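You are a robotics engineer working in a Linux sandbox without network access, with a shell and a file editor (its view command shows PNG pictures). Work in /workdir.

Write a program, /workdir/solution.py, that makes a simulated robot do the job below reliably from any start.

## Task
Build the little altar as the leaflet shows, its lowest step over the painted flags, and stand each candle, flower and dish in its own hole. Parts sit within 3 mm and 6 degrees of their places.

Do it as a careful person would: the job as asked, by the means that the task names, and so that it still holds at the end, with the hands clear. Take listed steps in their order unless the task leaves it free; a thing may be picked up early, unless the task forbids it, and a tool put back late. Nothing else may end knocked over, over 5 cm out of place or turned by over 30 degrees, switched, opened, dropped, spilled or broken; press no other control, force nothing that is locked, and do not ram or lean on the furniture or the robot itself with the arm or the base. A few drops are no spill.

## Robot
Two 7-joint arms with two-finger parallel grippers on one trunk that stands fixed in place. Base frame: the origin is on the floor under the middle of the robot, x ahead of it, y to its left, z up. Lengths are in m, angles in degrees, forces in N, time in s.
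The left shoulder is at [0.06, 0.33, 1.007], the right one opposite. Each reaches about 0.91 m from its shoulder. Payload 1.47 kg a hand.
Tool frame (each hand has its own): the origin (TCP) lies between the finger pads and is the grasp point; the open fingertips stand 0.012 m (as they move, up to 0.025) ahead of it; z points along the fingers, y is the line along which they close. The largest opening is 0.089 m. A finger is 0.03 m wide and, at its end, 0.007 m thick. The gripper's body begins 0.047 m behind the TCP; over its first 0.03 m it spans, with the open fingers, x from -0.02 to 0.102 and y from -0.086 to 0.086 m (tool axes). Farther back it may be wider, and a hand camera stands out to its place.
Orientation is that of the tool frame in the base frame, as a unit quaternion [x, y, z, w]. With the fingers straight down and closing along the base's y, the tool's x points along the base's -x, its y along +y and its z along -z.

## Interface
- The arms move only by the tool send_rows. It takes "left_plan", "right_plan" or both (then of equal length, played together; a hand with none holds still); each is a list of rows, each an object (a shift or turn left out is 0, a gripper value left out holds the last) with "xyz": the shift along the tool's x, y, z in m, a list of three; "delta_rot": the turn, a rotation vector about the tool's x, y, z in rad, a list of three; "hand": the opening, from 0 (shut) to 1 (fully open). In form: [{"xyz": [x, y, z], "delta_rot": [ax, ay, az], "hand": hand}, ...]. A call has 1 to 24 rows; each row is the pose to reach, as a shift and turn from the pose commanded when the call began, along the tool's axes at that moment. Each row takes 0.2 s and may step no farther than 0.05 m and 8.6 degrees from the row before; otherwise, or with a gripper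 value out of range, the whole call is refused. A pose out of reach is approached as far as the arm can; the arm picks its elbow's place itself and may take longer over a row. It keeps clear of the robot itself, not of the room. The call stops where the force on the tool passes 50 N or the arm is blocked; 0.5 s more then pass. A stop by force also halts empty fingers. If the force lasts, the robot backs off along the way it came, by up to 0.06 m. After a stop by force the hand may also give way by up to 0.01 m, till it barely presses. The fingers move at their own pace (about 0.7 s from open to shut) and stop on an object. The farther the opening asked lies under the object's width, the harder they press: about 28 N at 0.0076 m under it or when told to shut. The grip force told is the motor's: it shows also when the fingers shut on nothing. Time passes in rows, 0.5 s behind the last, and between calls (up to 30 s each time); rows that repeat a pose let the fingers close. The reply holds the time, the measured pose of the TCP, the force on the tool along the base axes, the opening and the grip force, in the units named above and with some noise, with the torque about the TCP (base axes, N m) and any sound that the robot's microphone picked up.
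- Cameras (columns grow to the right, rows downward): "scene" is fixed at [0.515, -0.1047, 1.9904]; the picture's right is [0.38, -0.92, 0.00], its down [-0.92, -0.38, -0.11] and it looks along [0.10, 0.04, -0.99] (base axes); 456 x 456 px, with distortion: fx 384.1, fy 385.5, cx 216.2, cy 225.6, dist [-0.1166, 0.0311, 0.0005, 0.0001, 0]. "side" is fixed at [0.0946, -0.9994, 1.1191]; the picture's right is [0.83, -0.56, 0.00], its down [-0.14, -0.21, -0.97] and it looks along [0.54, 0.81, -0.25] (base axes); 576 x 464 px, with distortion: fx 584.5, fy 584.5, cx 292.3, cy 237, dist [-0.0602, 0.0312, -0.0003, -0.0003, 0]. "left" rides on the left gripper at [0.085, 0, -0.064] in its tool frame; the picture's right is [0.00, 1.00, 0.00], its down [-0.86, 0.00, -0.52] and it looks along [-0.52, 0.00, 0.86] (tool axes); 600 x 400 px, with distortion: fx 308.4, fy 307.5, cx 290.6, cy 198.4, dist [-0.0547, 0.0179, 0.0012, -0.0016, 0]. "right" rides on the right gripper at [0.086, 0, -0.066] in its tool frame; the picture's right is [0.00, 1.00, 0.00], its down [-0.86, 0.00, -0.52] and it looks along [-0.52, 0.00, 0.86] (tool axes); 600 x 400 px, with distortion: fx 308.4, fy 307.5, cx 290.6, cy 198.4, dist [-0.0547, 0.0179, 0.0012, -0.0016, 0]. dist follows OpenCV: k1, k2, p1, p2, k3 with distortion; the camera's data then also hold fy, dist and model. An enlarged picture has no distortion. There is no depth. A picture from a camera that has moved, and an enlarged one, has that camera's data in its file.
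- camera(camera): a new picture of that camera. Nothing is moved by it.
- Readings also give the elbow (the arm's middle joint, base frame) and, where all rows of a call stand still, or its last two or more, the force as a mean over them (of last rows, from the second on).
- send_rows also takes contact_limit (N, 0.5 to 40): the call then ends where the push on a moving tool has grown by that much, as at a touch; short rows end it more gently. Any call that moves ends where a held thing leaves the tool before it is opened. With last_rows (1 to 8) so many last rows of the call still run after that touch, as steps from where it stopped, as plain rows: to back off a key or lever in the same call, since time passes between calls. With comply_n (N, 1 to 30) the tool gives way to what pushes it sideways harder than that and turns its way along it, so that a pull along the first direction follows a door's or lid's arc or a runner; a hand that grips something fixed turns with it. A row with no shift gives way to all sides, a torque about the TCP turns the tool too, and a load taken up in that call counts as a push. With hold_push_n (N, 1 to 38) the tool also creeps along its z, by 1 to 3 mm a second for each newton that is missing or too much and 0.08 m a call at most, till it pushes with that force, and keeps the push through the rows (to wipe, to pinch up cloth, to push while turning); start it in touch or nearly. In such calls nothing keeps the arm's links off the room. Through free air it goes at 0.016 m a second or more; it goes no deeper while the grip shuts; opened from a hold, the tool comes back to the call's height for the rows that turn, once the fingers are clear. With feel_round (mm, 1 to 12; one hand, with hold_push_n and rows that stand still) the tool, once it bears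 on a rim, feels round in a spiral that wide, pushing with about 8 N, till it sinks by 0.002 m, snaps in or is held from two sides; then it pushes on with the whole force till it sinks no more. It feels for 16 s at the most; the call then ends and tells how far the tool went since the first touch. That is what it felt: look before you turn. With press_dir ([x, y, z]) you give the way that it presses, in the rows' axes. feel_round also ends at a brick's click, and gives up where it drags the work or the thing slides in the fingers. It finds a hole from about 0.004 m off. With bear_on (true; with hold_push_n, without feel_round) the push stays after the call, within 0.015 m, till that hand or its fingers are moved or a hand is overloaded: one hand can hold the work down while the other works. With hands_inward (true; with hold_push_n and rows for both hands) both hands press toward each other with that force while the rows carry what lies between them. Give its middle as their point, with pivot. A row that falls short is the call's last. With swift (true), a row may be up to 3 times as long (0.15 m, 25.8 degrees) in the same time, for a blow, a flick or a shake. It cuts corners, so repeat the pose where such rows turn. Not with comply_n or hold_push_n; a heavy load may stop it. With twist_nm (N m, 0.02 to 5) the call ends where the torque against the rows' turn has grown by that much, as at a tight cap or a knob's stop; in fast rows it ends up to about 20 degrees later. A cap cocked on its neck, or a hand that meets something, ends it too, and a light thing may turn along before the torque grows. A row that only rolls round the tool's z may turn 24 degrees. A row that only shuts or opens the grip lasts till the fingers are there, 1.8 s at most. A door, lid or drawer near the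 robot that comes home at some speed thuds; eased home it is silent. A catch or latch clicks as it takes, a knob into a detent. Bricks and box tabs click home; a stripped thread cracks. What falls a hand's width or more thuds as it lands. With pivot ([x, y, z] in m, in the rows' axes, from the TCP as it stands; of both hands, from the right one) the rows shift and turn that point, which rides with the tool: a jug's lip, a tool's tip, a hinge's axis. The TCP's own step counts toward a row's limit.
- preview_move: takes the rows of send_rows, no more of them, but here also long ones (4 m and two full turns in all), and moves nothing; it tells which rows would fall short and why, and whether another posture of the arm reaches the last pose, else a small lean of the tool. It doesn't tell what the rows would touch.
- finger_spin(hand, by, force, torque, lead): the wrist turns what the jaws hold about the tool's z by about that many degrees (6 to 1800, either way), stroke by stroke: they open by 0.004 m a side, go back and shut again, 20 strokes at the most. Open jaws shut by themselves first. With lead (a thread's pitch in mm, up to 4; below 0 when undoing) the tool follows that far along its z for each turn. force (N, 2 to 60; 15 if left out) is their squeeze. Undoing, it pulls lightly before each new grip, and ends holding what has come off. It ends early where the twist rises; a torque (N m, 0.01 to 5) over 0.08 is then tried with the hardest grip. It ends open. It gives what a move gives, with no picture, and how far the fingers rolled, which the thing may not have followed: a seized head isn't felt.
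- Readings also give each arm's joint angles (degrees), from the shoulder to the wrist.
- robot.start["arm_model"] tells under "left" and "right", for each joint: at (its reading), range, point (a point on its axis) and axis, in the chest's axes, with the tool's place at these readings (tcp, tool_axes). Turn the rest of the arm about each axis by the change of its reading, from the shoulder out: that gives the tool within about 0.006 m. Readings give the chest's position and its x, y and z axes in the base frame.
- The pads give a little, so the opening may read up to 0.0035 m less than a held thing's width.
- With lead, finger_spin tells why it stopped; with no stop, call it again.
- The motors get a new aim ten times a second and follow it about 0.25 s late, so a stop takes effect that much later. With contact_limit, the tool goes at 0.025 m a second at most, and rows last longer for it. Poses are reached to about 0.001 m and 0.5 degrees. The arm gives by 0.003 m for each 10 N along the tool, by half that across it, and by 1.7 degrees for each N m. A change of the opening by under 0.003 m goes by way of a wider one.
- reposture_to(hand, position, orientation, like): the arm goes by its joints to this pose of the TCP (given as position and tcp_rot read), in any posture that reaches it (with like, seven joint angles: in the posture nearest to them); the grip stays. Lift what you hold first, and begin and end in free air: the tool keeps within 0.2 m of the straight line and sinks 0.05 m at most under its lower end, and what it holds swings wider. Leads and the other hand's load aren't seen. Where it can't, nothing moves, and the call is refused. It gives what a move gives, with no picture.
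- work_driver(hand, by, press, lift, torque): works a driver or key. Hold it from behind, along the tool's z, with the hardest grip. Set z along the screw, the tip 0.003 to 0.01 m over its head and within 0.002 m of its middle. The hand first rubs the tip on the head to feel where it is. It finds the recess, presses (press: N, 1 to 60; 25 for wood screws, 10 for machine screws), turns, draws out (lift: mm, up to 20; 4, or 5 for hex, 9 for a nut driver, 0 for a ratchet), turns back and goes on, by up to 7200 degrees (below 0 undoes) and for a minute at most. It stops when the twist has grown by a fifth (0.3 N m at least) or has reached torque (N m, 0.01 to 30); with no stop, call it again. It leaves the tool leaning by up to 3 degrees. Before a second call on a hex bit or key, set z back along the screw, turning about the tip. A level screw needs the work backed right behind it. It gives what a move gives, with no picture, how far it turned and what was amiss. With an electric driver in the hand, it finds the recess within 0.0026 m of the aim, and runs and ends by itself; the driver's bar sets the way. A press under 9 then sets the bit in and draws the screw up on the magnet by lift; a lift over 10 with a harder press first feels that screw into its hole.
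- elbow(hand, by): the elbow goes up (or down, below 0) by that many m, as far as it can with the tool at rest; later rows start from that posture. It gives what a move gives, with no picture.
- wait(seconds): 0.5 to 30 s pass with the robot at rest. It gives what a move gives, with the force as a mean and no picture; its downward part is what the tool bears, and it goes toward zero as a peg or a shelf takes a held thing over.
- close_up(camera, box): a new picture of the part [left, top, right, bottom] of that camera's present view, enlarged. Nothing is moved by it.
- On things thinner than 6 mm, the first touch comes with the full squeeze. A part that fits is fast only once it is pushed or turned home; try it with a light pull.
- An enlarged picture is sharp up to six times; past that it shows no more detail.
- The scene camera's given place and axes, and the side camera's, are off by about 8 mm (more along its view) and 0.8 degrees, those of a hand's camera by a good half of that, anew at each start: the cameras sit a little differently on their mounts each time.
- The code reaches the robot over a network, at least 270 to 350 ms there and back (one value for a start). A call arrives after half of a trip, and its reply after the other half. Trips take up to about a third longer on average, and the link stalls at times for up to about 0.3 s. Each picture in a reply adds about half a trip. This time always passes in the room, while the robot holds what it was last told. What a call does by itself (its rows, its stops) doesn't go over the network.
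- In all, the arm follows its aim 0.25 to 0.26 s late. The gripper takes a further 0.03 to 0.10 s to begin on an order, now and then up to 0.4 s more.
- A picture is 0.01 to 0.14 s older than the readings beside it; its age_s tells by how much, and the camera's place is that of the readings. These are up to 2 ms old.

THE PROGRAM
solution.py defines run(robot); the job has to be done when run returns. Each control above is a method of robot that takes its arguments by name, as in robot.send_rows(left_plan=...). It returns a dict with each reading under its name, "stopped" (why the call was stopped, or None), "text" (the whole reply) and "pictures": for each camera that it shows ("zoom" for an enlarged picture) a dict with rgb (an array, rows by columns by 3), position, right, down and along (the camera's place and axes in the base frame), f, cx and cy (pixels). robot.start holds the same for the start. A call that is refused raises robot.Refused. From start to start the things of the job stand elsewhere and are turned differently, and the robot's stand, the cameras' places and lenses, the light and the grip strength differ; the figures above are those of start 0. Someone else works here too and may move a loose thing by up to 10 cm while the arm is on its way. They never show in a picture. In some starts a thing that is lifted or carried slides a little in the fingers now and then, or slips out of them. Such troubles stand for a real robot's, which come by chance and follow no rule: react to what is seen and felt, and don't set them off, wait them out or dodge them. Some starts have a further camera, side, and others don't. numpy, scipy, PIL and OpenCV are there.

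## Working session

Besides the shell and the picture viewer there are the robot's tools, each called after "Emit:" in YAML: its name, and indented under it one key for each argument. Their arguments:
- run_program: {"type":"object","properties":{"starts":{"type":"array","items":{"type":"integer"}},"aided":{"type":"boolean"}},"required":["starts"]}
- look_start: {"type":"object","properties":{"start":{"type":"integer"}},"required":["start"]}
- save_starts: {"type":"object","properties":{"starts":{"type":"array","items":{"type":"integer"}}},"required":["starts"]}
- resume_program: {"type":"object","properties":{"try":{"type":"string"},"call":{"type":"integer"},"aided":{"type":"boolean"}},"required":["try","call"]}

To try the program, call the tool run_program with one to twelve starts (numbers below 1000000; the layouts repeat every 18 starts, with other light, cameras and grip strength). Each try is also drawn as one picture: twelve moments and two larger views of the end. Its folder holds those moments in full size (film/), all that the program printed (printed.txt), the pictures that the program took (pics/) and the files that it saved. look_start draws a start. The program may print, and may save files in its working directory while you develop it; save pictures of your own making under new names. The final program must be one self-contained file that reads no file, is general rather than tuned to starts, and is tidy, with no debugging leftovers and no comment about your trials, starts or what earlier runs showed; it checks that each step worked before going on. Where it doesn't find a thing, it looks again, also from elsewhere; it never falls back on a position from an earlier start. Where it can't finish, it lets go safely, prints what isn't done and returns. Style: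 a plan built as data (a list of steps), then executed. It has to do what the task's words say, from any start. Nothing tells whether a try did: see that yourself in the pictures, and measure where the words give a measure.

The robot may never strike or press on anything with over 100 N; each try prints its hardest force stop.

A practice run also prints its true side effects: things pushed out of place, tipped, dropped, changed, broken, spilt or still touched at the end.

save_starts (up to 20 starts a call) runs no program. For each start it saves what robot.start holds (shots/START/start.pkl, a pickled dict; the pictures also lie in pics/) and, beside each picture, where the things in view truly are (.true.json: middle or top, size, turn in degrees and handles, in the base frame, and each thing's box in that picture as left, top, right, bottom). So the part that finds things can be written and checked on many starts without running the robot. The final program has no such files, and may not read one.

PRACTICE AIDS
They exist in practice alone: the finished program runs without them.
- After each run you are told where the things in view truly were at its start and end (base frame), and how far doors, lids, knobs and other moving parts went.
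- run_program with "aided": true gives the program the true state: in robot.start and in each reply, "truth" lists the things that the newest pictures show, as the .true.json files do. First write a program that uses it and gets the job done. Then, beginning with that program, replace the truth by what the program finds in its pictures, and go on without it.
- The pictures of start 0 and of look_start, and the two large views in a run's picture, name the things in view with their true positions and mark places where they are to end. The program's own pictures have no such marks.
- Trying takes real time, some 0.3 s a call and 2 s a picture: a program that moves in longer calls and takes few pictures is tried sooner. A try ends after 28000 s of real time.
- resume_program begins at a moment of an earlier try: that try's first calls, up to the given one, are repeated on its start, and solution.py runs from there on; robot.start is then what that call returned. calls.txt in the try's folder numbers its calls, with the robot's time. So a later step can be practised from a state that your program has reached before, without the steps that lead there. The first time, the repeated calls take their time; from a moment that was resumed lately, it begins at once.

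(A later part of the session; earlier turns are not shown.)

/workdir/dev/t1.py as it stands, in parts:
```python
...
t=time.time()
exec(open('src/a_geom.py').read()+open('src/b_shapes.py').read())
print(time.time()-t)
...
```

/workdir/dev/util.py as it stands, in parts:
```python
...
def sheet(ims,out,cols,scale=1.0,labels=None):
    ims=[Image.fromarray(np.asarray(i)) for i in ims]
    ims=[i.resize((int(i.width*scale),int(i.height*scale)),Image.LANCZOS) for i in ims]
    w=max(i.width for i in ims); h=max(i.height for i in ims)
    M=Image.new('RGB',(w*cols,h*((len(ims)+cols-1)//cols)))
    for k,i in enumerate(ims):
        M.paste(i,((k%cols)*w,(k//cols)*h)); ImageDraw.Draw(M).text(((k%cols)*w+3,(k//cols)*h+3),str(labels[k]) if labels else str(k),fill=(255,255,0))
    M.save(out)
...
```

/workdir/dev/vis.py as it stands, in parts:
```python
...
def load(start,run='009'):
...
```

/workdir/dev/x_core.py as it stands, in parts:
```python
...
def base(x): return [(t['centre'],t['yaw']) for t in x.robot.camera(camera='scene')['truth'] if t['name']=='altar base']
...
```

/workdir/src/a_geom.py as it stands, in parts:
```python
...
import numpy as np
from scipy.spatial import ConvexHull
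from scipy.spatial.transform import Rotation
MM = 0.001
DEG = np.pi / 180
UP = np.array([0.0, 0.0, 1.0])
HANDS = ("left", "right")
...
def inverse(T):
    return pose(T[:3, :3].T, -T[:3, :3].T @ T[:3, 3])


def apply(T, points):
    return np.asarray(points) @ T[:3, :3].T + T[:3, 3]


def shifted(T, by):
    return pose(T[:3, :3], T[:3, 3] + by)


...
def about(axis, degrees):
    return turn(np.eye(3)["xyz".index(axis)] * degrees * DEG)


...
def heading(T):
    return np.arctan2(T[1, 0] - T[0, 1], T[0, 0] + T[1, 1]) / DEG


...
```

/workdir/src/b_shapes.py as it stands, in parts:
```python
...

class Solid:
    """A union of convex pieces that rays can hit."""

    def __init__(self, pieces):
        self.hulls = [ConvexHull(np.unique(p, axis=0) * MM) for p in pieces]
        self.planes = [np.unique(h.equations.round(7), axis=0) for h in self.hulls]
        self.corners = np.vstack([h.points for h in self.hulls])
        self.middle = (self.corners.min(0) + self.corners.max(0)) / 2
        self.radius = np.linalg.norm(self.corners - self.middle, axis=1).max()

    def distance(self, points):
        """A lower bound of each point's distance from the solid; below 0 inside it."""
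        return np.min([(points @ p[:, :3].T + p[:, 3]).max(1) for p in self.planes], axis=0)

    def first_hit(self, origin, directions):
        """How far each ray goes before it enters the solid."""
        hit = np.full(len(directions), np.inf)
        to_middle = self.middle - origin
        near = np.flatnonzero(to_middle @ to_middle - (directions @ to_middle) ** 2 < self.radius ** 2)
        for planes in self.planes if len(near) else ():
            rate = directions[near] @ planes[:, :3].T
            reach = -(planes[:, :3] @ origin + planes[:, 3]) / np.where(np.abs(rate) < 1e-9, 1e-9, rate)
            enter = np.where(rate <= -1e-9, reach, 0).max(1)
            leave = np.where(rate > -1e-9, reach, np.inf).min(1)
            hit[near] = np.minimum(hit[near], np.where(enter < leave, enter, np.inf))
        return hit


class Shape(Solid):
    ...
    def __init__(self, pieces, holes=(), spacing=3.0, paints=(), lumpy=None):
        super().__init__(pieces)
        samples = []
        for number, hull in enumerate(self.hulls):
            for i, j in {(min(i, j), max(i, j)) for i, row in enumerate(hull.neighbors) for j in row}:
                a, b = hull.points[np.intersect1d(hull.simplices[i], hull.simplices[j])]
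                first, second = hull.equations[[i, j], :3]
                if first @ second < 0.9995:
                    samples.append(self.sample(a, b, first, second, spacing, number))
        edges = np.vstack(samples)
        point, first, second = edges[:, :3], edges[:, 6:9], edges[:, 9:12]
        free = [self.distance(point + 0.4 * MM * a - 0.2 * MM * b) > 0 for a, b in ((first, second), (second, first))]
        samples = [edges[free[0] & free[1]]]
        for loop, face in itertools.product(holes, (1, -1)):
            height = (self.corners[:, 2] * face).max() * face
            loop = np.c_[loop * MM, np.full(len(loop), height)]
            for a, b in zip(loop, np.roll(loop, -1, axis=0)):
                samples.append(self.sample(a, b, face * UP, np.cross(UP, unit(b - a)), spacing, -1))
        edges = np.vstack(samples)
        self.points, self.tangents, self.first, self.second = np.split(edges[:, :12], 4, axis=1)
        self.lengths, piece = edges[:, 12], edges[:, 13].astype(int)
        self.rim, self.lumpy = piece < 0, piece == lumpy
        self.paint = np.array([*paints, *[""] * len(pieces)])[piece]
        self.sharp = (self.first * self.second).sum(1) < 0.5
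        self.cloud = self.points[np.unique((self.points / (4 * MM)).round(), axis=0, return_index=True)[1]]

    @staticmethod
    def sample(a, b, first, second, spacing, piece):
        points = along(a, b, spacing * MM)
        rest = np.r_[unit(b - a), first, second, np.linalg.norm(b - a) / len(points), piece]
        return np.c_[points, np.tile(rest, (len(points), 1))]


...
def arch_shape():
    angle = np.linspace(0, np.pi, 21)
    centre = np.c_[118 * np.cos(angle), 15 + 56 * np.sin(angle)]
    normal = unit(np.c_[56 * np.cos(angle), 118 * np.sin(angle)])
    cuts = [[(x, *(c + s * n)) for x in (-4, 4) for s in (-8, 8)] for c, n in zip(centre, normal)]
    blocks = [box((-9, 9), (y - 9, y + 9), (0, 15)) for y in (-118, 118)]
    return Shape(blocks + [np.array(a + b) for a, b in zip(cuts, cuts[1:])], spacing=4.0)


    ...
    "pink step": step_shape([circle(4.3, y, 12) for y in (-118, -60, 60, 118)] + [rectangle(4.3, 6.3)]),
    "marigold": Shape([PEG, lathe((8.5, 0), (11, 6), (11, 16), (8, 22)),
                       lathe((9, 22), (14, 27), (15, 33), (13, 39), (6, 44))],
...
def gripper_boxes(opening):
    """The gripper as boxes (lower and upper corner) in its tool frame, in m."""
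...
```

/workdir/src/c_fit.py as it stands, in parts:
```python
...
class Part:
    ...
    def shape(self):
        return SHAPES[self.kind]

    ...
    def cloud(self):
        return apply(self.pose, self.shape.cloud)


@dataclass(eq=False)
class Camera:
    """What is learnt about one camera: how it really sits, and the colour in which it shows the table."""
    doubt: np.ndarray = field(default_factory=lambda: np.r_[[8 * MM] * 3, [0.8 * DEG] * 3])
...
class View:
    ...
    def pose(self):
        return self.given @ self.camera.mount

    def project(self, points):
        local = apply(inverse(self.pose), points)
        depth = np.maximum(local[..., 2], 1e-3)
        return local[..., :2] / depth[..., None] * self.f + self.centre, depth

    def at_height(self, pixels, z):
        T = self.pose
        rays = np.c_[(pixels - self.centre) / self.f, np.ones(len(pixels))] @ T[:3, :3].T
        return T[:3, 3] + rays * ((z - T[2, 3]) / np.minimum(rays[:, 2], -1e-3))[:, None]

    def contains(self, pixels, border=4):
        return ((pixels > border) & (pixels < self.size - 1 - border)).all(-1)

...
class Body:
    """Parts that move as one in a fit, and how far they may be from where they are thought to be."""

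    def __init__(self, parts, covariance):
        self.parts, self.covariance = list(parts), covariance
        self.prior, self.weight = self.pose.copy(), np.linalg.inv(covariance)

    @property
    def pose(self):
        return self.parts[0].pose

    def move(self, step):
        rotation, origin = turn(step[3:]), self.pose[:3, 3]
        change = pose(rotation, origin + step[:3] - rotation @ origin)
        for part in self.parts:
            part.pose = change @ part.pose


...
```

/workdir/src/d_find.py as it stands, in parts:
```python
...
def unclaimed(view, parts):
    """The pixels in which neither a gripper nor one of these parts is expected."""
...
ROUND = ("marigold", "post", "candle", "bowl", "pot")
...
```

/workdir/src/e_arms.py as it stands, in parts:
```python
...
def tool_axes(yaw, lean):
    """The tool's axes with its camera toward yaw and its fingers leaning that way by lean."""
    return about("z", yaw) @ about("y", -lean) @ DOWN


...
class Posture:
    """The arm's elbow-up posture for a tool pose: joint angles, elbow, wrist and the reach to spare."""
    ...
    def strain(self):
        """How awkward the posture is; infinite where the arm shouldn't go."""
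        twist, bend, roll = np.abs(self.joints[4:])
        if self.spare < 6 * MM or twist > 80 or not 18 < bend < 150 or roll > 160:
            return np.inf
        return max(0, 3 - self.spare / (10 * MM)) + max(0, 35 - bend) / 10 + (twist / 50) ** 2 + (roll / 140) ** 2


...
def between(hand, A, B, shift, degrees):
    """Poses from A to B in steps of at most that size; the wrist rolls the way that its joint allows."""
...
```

```bash
cd /workdir && python3 - <<'E'
s=open('src/b_shapes.py').read()
s=s.replace('''        self.cloud = self.points[np.unique((self.points / (4 * MM)).round(), axis=0, return_index=True)[1]]
''','''        self.cloud = thinned(self.points, 4 * MM)
        faces = np.vstack([triangle(*hull.points[corners]) for hull in self.hulls for corners in hull.simplices])
        self.skin = np.vstack([self.cloud, thinned(faces, 7 * MM)])
''')
s=s.replace('''class Solid:''','''def triangle(a, b, c):
    count = int(max(np.linalg.norm(b - a), np.linalg.norm(c - a)) / (5 * MM)) + 1
    u, v = (np.mgrid[:count, :count].reshape(2, -1, 1) + 1 / 3) / count
    return (a + u * (b - a) + v * (c - a))[(u + v)[:, 0] < 1]


def thinned(points, spacing):
    return points[np.unique((points / spacing).round(), axis=0, return_index=True)[1]]


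class Solid:''')
s=s.replace("for s in (-8, 8)] for c, n","for s in (-7.7, 7.5)] for c, n")
open('src/b_shapes.py','w').write(s)
s=open('src/c_fit.py').read()
s=s.replace('''    """Parts that move as one in a fit, and how far they may be from where they are thought to be."""

    def __init__(self, parts, covariance):
        self.parts, self.covariance = list(parts), covariance
''','''    """Parts that move as one in a fit, and how far they may be from where they are thought to be.

    Riders move along, but their edges aren't used.
    """

    def __init__(self, parts, covariance, riders=()):
        self.parts, self.covariance = list(parts), covariance
        self.riders = [part for part in riders if part not in self.parts]
''').replace("        for part in self.parts:\n            part.pose = change","        for part in self.parts + self.riders:\n            part.pose = change")
s=s.replace('''    def at_height(self''','''    def slacken(self, shift, degrees):
        """Lets this view alone shift a little in a fit, so that only what it shows side by side counts."""
        self.given = self.pose
        self.camera = Camera(np.r_[[shift * MM] * 3, [degrees * DEG] * 3], table_colour=self.camera.table_colour)
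        return self.camera

    def at_height(self''')
open('src/c_fit.py','w').write(s)
s=open('src/a_geom.py').read()
s=s.replace("from scipy.spatial import ConvexHull","from scipy.spatial import ConvexHull, cKDTree")
open('src/a_geom.py','w').write(s)
E
cat > src/f_plan.py <<'E'


# ---------------------------------------------------------------- the table, free room and grasps

class Table:
    """A map of the table top: where it is, and where a tray, rack or rail stands on it."""

    CELL = 4 * MM
    CORNER = np.array([0.4, -0.8])

    def __init__(self, height, views, parts):
        self.height = height
        self.cells = np.stack(np.mgrid[:170, :400], -1) * self.CELL + self.CORNER
        level, high = (self.colours(views, parts, height + up) for up in (0, 12 * MM))
        wooden = (np.abs(level[..., 0] - level[..., 1]) < 0.11) & (np.abs(level[..., 2] - level[..., 1]) < 0.11)
        covered = np.isnan(level[..., 0]) & self.near([p.skin for p in parts], 25 * MM)
        ground = cv2.morphologyEx((wooden | covered).astype(np.uint8), cv2.MORPH_CLOSE, np.ones((5, 5)))
        self.ground = cv2.morphologyEx(ground, cv2.MORPH_OPEN, np.ones((15, 15))) > 0
        light = np.nan_to_num(high.mean(2))
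        usual = cv2.medianBlur((np.clip(light, -1, 1) * 100 + 100).astype(np.uint8), 11) / 100 - 1
        raised = ((light > 0.3) | ((light > usual + 0.2) & (light > -0.05))) & self.ground
        count, labels, sizes, _ = cv2.connectedComponentsWithStats(raised.astype(np.uint8))
        self.raised = raised & (sizes[labels, cv2.CC_STAT_AREA] >= 5)
        spots = self.cells[self.raised]
        self.fixtures = np.vstack([np.c_[spots, np.full(len(spots), height + up)] for up in (5 * MM, 12 * MM)])

    def colours(self, views, parts, z):
        """Each cell's log colour, relative to the table's, as most views show it at that height."""
        points = np.dstack([self.cells, np.full(self.cells.shape[:2], z)])
        layers = []
        for view in views:
            pixels = view.project(points)[0]
            bare = cv2.erode(unclaimed(view, parts).astype(np.float32), np.ones((5, 5)))
            logs = np.log(sample(view.rgb, pixels) / view.camera.table_colour + 0.03) - 0.03
            layers.append(np.where((view.contains(pixels) & (sample(bare, pixels) > 0.99))[..., None], logs, np.nan))
        layers = np.sort(layers, axis=0)
        middle = np.maximum((~np.isnan(layers)).sum(0) - 1, 0) // 2
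        return np.take_along_axis(layers, middle[None], 0)[0]

    def index(self, points):
        cell = ((points[..., :2] - self.CORNER) / self.CELL).round().astype(int)
        return tuple(np.clip(cell[..., k], 0, self.cells.shape[k] - 1) for k in (0, 1))

    def near(self, clouds, within):
        mask = np.zeros(self.cells.shape[:2], bool)
        for cloud in clouds:
            mask[self.index(cloud)] = True
        return self.distance(mask) <= within

    def distance(self, mask):
        """How far each cell is from the mask's cells."""
        return cv2.distanceTransform((~mask).astype(np.uint8), cv2.DIST_L2, 5) * self.CELL

    def room(self, parts):
        """How far each cell is from the fixtures and from these parts."""
        return self.distance(self.raised | self.near([p.skin for p in parts], 0))


class Obstacles:
    """What a hand and its load must keep clear of."""

    def __init__(self, table, parts):
        self.height, clouds = table.height, [table.fixtures] + [p.skin for p in parts]
        self.points = np.vstack(clouds)
        self.owner = np.repeat(np.arange(len(clouds)), [len(c) for c in clouds])
        self.count, self.tree = len(clouds), cKDTree(self.points)

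    def gaps(self, T, opening, lifts=(0.0,)):
        """How near the gripper comes to the table top and to each thing, at a pose raised by these lifts."""
        boxes = gripper_boxes(opening)
        ends = boxes[:, :, None] * T[2, :3, None].T
        gaps = np.full(self.count + 1, 0.03)
        gaps[0] = T[2, 3] + min(lifts) + ends.min(1).sum(-1).min() - self.height
        local = apply(inverse(T), self.points)
        for lift in lifts:
            points = local - lift * T[2, :3]
            close = np.flatnonzero((points[:, 2] < 0.056) & (np.abs(points[:, 1]) < 0.12)
                                   & (np.abs(points[:, 0] - 0.028) < 0.105))
            points = points[close]
            apart = np.maximum(boxes[:, :1] - points, points - boxes[:, 1:]).max(2).min(0, initial=1)
            np.minimum.at(gaps, self.owner[close] + 1, apart)
        return gaps

    def load_gap(self, points):
        return min(self.tree.query(points, distance_upper_bound=0.05)[0].min(), points[:, 2].min() - self.height)

    def route(self, hand, start, goal, opening, load=None):
        """A way from start to goal that hops over what stands between. load: points in the tool frame."""
        leg = [start] + between(hand, start, goal, 0.02, 8.0)
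        lifts = []
        for T in leg:
            lift = 0.0
            while lift < 0.3 and (self.gaps(T, opening, (lift, lift + 0.03, lift + 0.06)).min() < 14 * MM or (
                    load is not None and self.load_gap(apply(T, load) + lift * UP) < 12 * MM)):
                lift += 0.01
            lifts.append(lift)
        share = np.linspace(0, 1, len(leg))
        hull = ConvexHull(np.r_[np.c_[share, lifts], [(0, -1), (1, -1)]])
        corners = np.sort(hull.vertices[hull.vertices < len(leg)])
        return [shifted(leg[i], lifts[i] * UP) for i in corners] + [goal]


@dataclass(frozen=True)
class Grasp:
    tool: np.ndarray           # the tool's pose in the part's frame
    width: float
    cost: float


def grasps(kind):
    """The ways to hold a part so that it can be put in its place from above."""
    def family(yaws, width, spots, leans):
        return [Grasp(pose(tool_axes(yaw, lean), np.array(point) * MM), width * MM, cost + (lean / 25) ** 2)
                for yaw in yaws for lean in leans for point, cost in spots(lean)]

    def tip(lean):
        return 23 * np.cos(lean * DEG) + 15 * abs(np.sin(lean * DEG))

    leans = (0, 10, -10, 20, -20, 30, -30, 38)
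    if kind == "side":
        return family((0, 180), 8, lambda lean: [((8, 0, 62), 0)], leans + (45,))
    if kind.endswith("step"):
        return family((90,), 56, lambda lean: [((0, y, tip(lean) - under - 1.5), abs(y) / 25 + cost)
                                               for y in (0, 18, -18, 36, -36, 54, -54)
                                               for under, cost in ((8, 0), (4, 1.5), (-1, 6))], leans)
    if kind == "arch":
        return family((90,), 8, lambda lean: [((0, y, 17 + 56 * np.sqrt(1 - (y / 118) ** 2)), abs(y) / 25)
                                              for y in (0, 25, -25, 50, -50)], leans)
    if kind == "cross":
        return (family((90,), 8, lambda lean: [((0, 0, 86), 0)], leans)
                + family((0,), 12, lambda lean: [((0, 0, 79 + tip(lean)), 2)], leans))
    width, height = {"marigold": (31, 46), "post": (16, 60), "candle": (14, 40)}.get(kind, (44, None))
    return family((0,), width, lambda lean: [((0, 0, height or tip(lean) + 4), 0)], leans)


def symmetries(kind):
    yaws = range(0, 360, 15) if kind in ROUND else (0,) if kind == "side" else (0, 180)
    return [pose(about("z", yaw)) for yaw in yaws]


def nearest_alike(kind, target, T):
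    """The pose that fills the same room as target and is turned most like T."""
    yaw = heading(inverse(target) @ T)
    yaw = yaw if kind in ROUND else 0 if kind == "side" else 180 * round(yaw / 180)
    return target @ pose(about("z", yaw))


def hold_cost(hand, T, opening, obstacles, lift):
    """How hard it is for a hand to come down to a pose from lift above it; infinite if it can't."""
    strain = Posture(hand, T).strain
    if np.isfinite(strain):
        strain = max(strain, Posture(hand, shifted(T, lift * UP)).strain)
    if not np.isfinite(strain):
        return np.inf
    gaps = obstacles.gaps(T, opening, (0, 0.012, 0.03, 0.05, 0.075, 0.1)) / MM
    if gaps.min() < 1.2:
        return np.inf
    return strain + (np.maximum(0, 11 - gaps[1:]) ** 2).sum() / 20


def holds(hand, kind, T, grasp, spare, obstacles, lift):
    """The feasible tool poses, each with its cost and wrist roll, that hold a part at pose T with a grasp."""
    found = []
    for symmetry in symmetries(kind):
        tool = T @ symmetry @ grasp.tool
        cost = hold_cost(hand, tool, grasp.width + spare, obstacles, lift) if tool[2, 2] < -0.55 else np.inf
        if np.isfinite(cost):
            found.append((cost, Posture(hand, tool).joints[6], tool))
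    return found


PICK_SPARE, RELEASE_SPARE = 14 * MM, 8 * MM


@dataclass
class Transfer:
    cost: float
    hand: str
    part: Part
    grasp: Grasp
    pick: np.ndarray
    place: np.ndarray


def plan_transfer(part, target, obstacles, choices=None):
    """The easiest way to take a part from where it is to target with one grasp, or None."""
    best = None
    for grasp, hand in itertools.product(sorted(choices or grasps(part.kind), key=lambda g: g.cost), HANDS):
        if best and grasp.cost > best.cost:
            break
        picks = holds(hand, part.kind, part.pose, grasp, PICK_SPARE, obstacles, 0.04)
        places = holds(hand, part.kind, target, grasp, RELEASE_SPARE, obstacles, 0.03) if picks else []
        for (first, roll, pick), (second, new_roll, place) in itertools.product(picks, places):
            cost = grasp.cost + first + second + abs(new_roll - roll) / 120
            if best is None or cost < best.cost:
                best = Transfer(cost, hand, part, grasp, pick, place)
    return best
E
python3 - <<'E'
s=open('/workdir/src/c_fit.py').read()
s=s.replace('''        return apply(self.pose, self.shape.cloud)
''','''        return apply(self.pose, self.shape.cloud)

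    @property
    def skin(self):
        return apply(self.pose, self.shape.skin)
''')
open('/workdir/src/c_fit.py','w').write(s)
E
cat > dev/t11.py <<'E'
exec(''.join(open('src/'+f).read() for f in ('a_geom.py','b_shapes.py','c_fit.py','d_find.py','e_arms.py','f_plan.py'))+open('dev/vis.py').read())
SL=[('wood','side',0,-100,22),('wood','side',0,100,22),('purple','purple step',-60,0,52),('orange','orange step',0,0,82),('pink','pink step',60,0,112),('green','cross',60,0,120),('yellow','marigold',60,60,120),('yellow','marigold',60,-60,120),('wood','post',60,118,120),('wood','post',60,-118,120),('green','arch',60,0,190),('white','candle',0,72,90),('blue','candle',0,24,90),('blue','candle',0,-24,90),('white','candle',0,-72,90),('cream','bowl',-60,68,60),('red','pot',-60,0,60),('cream','bowl',-60,-68,60)]
ims=[]
def desc(h,T):
    P=Posture(h,T); return 'yaw %4.0f spare %3.0f q567 %s'%(np.degrees(np.arctan2(T[1,0],T[0,0])),P.spare*1e3,P.joints[4:].round())
for s in [int(a) for a in sys.argv[1:]]:
    V,cams=load(s); m,ps=pickle.load(open(f'dev/cal{s}.pkl','rb')); P=[Part(*p) for p in ps]
    for k in cams: cams[k].mount=m[k]
    t=time.time(); tb=Table(P[0].pose[2,3],V,P); print('table %.1f'%(time.time()-t),len(tb.fixtures))
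    im=np.dstack([tb.ground*120+tb.raised*130,tb.ground*120,tb.near([p.skin for p in P],0)*255]).astype(np.uint8)[::-1,::-1]; ims.append(im)
    loose=P[1:]; base=P[0]; line=[]
    for i,(col,kind,*o) in enumerate(SL):
        if i==1:
            N=pose(None,[.642,-.07,base.pose[2,3]]); first.pose=N@inverse(base.pose)@first.pose; base.pose=N
            for k,d in enumerate(p for p in P if p.kind in('bowl','pot')): d.pose[:2,3]=[.58+.09*k,.5]
        T=base.pose@pose(None,np.array(o)*MM); t=time.time()
        c=[plan_transfer(p,T,Obstacles(tb,[q for q in P if q is not p])) for p in loose if (p.colour,p.kind)==(col,kind)]
        c=min([x for x in c if x],key=lambda x:x.cost,default=None)
        if c is None: print(s,kind,'NONE'); continue
        g=c.grasp.tool
        if len(sys.argv)==2: print('%-11s %.1fs cost %.1f %-5s g %s lean %3.0f | %s | %s'%(kind,time.time()-t,c.cost,c.hand,(g[:3,3]*1e3).round(),np.degrees(np.arcsin(g[2,0])),desc(c.hand,c.pick),desc(c.hand,c.place)))
        line.append('%.0f'%c.cost)
        c.part.pose=T; loose.remove(c.part)
        if i==0: first=c.part
    print(s,' '.join(line))
sheet(ims,'v/a.png',2,2.2)
E
python3 dev/t11.py 0; python3 dev/t11.py 5 9 12 17 21 33 52 67 | grep -v table
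```

```text
table 0.5 2458
side        0.1s cost 3.0 right g [ 8.  0. 62.] lean  20 | yaw   -0 spare  12 q567 [-0. 49.  0.] | yaw   -1 spare  62 q567 [-10.  38.  25.]
side        0.0s cost 3.5 right g [ 8.  0. 62.] lean  20 | yaw   -0 spare  10 q567 [-2. 50.  6.] | yaw    0 spare  99 q567 [-19.  36.  48.]
purple step 0.1s cost 0.7 left  g [ 0.  0. 14.] lean   0 | yaw   -0 spare  42 q567 [-0. 59. 14.] | yaw  -90 spare  66 q567 [ -0.  58. -53.]
orange step 0.1s cost 0.9 left  g [ 0.  0. 16.] lean  10 | yaw    7 spare  84 q567 [13. 40. -8.] | yaw  -90 spare  38 q567 [ 10.  61. -62.]
pink step   0.3s cost 6.0 left  g [  0. -18.  17.] lean  20 | yaw    1 spare 102 q567 [-8. 24. 14.] | yaw  -90 spare  11 q567 [ 19.  68. -71.]
cross       0.1s cost 2.3 right g [ 0.  0. 86.] lean -20 | yaw  -90 spare  81 q567 [23. 62. 73.] | yaw  -90 spare  36 q567 [ 20.  71. 100.]
marigold    4.8s cost 2.3 right g [ 0.  0. 46.] lean  10 | yaw   18 spare 126 q567 [  6.  38. -27.] | yaw   75 spare  20 q567 [  8.  70. -53.]
marigold    2.8s cost 1.9 right g [ 0.  0. 46.] lean -10 | yaw  -44 spare  56 q567 [ 8. 67. 43.] | yaw  -75 spare  36 q567 [10. 74. 86.]
post        3.8s cost 2.0 right g [ 0.  0. 60.] lean  20 | yaw   65 spare 169 q567 [ 30.  38. -86.] | yaw   45 spare  45 q567 [  7.  50. -19.]
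post        0.2s cost 0.1 right g [ 0.  0. 60.] lean   0 | yaw   -9 spare 136 q567 [-0. 49.  5.] | yaw   15 spare  46 q567 [ 0. 73. -3.]
arch        0.5s cost 4.5 right g [ 0.  0. 73.] lean  20 | yaw   22 spare 163 q567 [ 25.  29. -58.] | yaw   90 spare  19 q567 [ 20.  80. -77.]
candle      6.1s cost 2.1 right g [ 0.  0. 40.] lean   0 | yaw   81 spare 186 q567 [ -0.  42. -75.] | yaw  180 spare  45 q567 [   0.   68. -150.]
candle      7.1s cost 3.5 right g [ 0.  0. 40.] lean   0 | yaw   85 spare 188 q567 [ -0.  41. -89.] | yaw  180 spare  67 q567 [   0.   64. -154.]
candle      3.5s cost 3.6 right g [ 0.  0. 40.] lean   0 | yaw   40 spare 189 q567 [ -0.  41. -39.] | yaw  180 spare  86 q567 [   0.   61. -158.]
candle      3.2s cost 4.0 right g [ 0.  0. 40.] lean -10 | yaw  119 spare 157 q567 [ -14.   40. -105.] | yaw  180 spare 144 q567 [  -5.   43. -158.]
bowl        6.1s cost 5.0 left  g [ 0.  0. 29.] lean  10 | yaw   48 spare 126 q567 [-9. 36. 40.] | yaw    0 spare 138 q567 [-8. 41. 40.]
pot         2.2s cost 3.6 left  g [ 0.  0. 29.] lean  10 | yaw   42 spare  41 q567 [-6. 50. 33.] | yaw    0 spare  97 q567 [-9. 47. 45.]
bowl        2.2s cost 6.6 left  g [ 0.  0. 29.] lean  10 | yaw   87 spare 190 q567 [-16.  36.  85.] | yaw    0 spare  52 q567 [-8. 55. 48.]
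0 3 4 1 1 6 2 2 2 2 0 5 2 3 4 4 5 4 7
5 pink step NONE
5 3 4 1 7 2 2 1 2 0 4 2 3 4 4 5 4 7
9 pink step NONE
9 3 4 1 1 2 2 1 2 0 5 2 3 4 4 5 4 7
12 pink step NONE
12 3 4 1 2 2 2 1 2 0 4 2 3 4 4 5 4 7
17 pink step NONE
17 4 4 1 1 2 2 1 2 0 5 2 3 4 4 5 4 7
21 pink step NONE
21 3 4 1 1 2 2 1 2 0 5 2 3 4 4 5 4 7
33 orange step NONE
33 3 4 1 6 2 2 1 2 0 4 2 3 4 4 4 3 5
52 3 3 1 1 6 2 2 2 2 0 5 2 3 4 4 5 4 7
67 3 4 1 7 13 2 2 2 2 0 5 2 3 4 4 5 4 7
```

View /workdir/v/a.png

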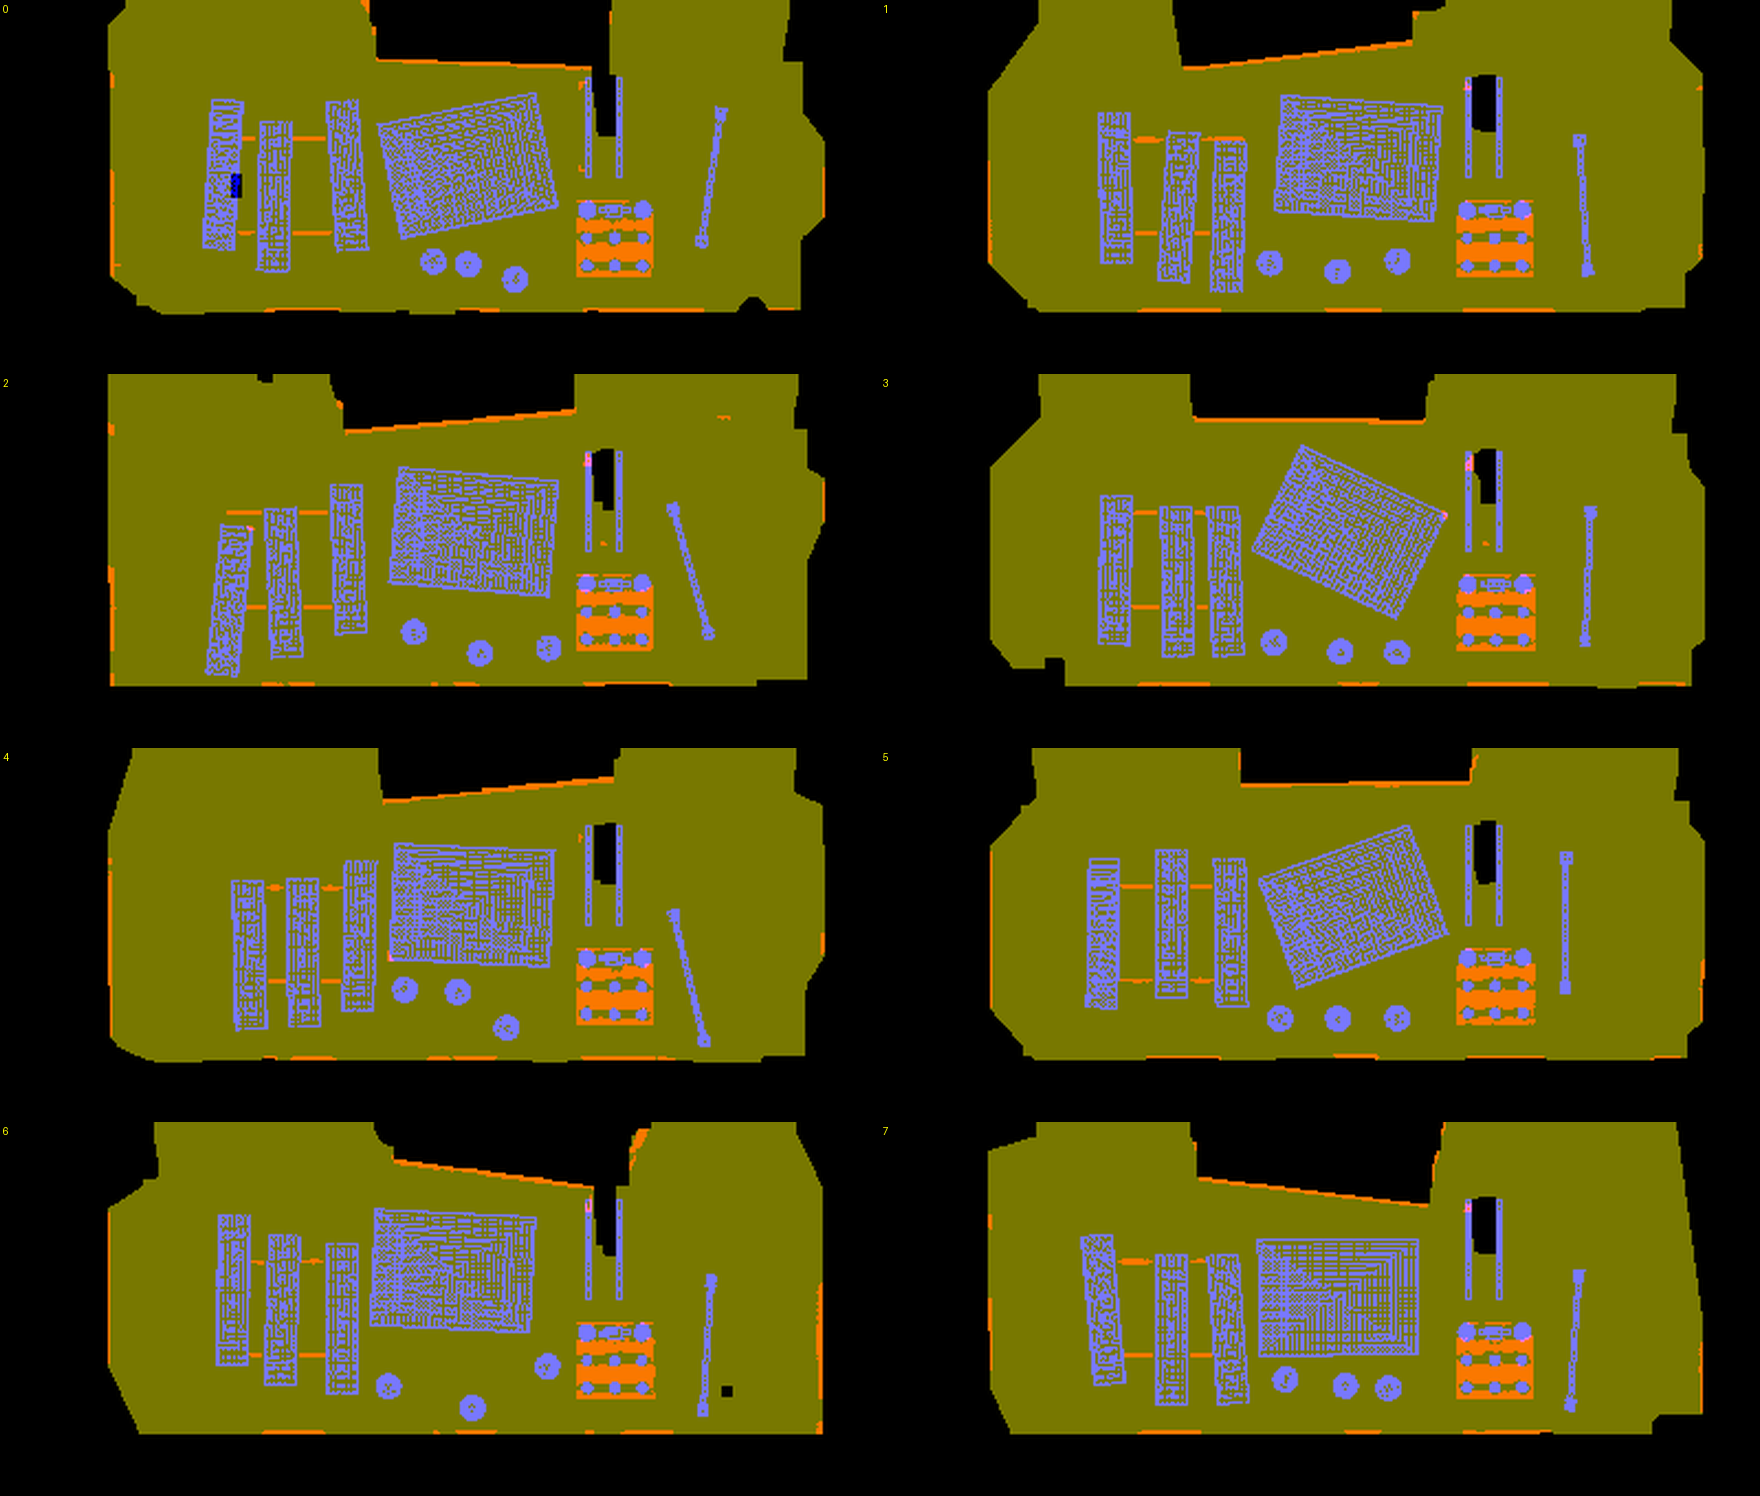

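```bash
cd /workdir && python3 - <<'E'
s=open('src/f_plan.py').read()
a=s.index('def hold_cost(')
s=s[:a]+'''def holds(hand, kind, T, grasp, opening, obstacles, lift, bound=np.inf):
    """The tool poses that hold a part at pose T with a grasp, as (cost, wrist roll, pose); cheapest first."""
    found = []
    for symmetry in symmetries(kind):
        tool = T @ symmetry @ grasp.tool
        posture = Posture(hand, tool)
        if tool[2, 2] > -0.55 or not posture.strain < bound:
            continue
        cost = max(posture.strain, Posture(hand, shifted(tool, lift * UP)).strain)
        gaps = obstacles.gaps(tool, opening, (0, 0.012, 0.03, 0.05, 0.075, 0.1)) / MM if cost < bound else np.zeros(2)
        cost += (np.maximum(0, 11 - gaps[1:]) ** 2).sum() / 20
        if gaps.min() > 1.0 and cost < bound:
            found.append((cost, posture.joints[6], tool))
            bound = min(bound, cost + 1.5)
    return sorted(found, key=lambda hold: hold[0])


@dataclass
class Transfer:
    cost: float
    hand: str
    part: Part
    grasp: Grasp
    pick: np.ndarray
    place: np.ndarray


def plan_transfer(part, target, obstacles, bound=np.inf):
    """The easiest way to take a part from where it is to target with one grasp, or None."""
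    best = None
    for grasp, hand in itertools.product(sorted(grasps(part.kind), key=lambda g: g.cost), HANDS):
        if grasp.cost > bound:
            break
        picks = holds(hand, part.kind, part.pose, grasp, grasp.wide, obstacles, 0.04, bound - grasp.cost)
        places = picks and holds(hand, part.kind, target, grasp, grasp.loose, obstacles, 0.025,
                                 bound - grasp.cost - picks[0][0])
        for (first, roll, pick), (second, new_roll, place) in itertools.product(picks, places):
            cost = grasp.cost + first + second + abs(new_roll - roll) / 120
            if cost < bound:
                best, bound = Transfer(cost, hand, part, grasp, pick, place), cost
    return best
'''
s=s.replace('''    cost: float


def grasps''','''    cost: float

    @property
    def wide(self):
        """The opening with which the fingers come down round the part."""
        return self.width + (10 if self.width > 50 * MM else 14) * MM

    @property
    def loose(self):
        """The opening with which they leave it."""
        return self.width + 8 * MM


def grasps''')
s=s.replace("((8, 0), (4, 1.5), (-1, 6))","((8, 0), (4, 1.5), (0, 5), (-2, 8), (-4, 12))").replace("leans = (0, 10, -10, 20, -20, 30, -30, 38)","leans = (0, 10, -10, 20, -20, 30, -30, 38)").replace("(-4, 12))], leans)","(-4, 12))], leans + (15, 25))")
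open('src/f_plan.py','w').write(s)
s=open('src/e_arms.py').read()
s=s.replace("not 18 < bend < 150","not 12 < bend < 150").replace("max(0, 35 - bend) / 10","(max(0, 35 - bend) / 12) ** 2")
open('src/e_arms.py','w').write(s)
s=open('dev/t11.py').read()
s=s.replace("[.642,-.07,","[.642,-.06,").replace("if len(sys.argv)==2: print","if 'step' in kind and c.cost>4: print").replace("        if i==0: first=c.part","        if i==0: first=c.part\n        if i==4 and s!=5: break")
open('dev/t11.py','w').write(s)
E
time python3 dev/t11.py 5 9 12 17 21 33 52 67 | grep -v table
```

```text
orange step 3.1s cost 8.9 left  g [ 0. 54. 25.] lean  20 | yaw    2 spare  36 q567 [ 29.  43. -29.] | yaw  -90 spare  36 q567 [ 20.  56. -67.]
pink step   1.0s cost 6.0 left  g [  0. -36.  17.] lean  15 | yaw   -1 spare 162 q567 [-2. 22.  3.] | yaw  -90 spare  13 q567 [ 15.  69. -70.]
5 3 4 1 9 6 2 3 1 2 0 4 2 3 4 4 5 4 6
pink step   0.6s cost 7.3 left  g [  0. -18.  17.] lean  20 | yaw   -4 spare 175 q567 [-3. 14.  6.] | yaw  -90 spare  15 q567 [ 20.  66. -72.]
9 3 4 1 1 7
pink step   0.4s cost 7.5 left  g [  0. -18.  17.] lean  20 | yaw    3 spare 181 q567 [-10.  14.  17.] | yaw  -90 spare  15 q567 [ 20.  66. -72.]
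12 3 4 1 2 8
pink step   0.6s cost 7.2 left  g [  0. -18.  17.] lean  20 | yaw    1 spare 175 q567 [-10.  15.  17.] | yaw  -90 spare  15 q567 [ 20.  66. -72.]
17 3 3 1 1 7
pink step   0.5s cost 7.1 left  g [  0. -18.  17.] lean  20 | yaw    1 spare 169 q567 [-10.  16.  18.] | yaw  -90 spare  14 q567 [ 20.  66. -72.]
21 3 4 1 1 7
orange step 1.8s cost 13.1 left  g [ 0.  0. 28.] lean  10 | yaw    2 spare  68 q567 [ 27.  49. -28.] | yaw  -90 spare  42 q567 [ 10.  61. -63.]
pink step   0.4s cost 5.3 left  g [  0. -36.  17.] lean  15 | yaw   -0 spare 121 q567 [-4. 28.  9.] | yaw  -90 spare  13 q567 [ 15.  69. -70.]
33 2 4 1 13 5
pink step   0.6s cost 5.6 left  g [  0. -36.  17.] lean  15 | yaw   -2 spare 145 q567 [-1. 25.  3.] | yaw  -90 spare  13 q567 [ 15.  69. -70.]
52 3 3 1 1 6
orange step 1.0s cost 6.0 left  g [ 0.  0. 24.] lean  10 | yaw    8 spare  76 q567 [ 22.  46. -18.] | yaw  -90 spare  42 q567 [ 10.  61. -63.]
pink step   0.7s cost 7.4 left  g [  0. -18.  17.] lean  20 | yaw    0 spare 178 q567 [-9. 14. 14.] | yaw  -90 spare  15 q567 [ 20.  66. -72.]
67 3 4 1 6 7
real	1m9.742s
user	0m59.723s
sys	0m0.478s
```

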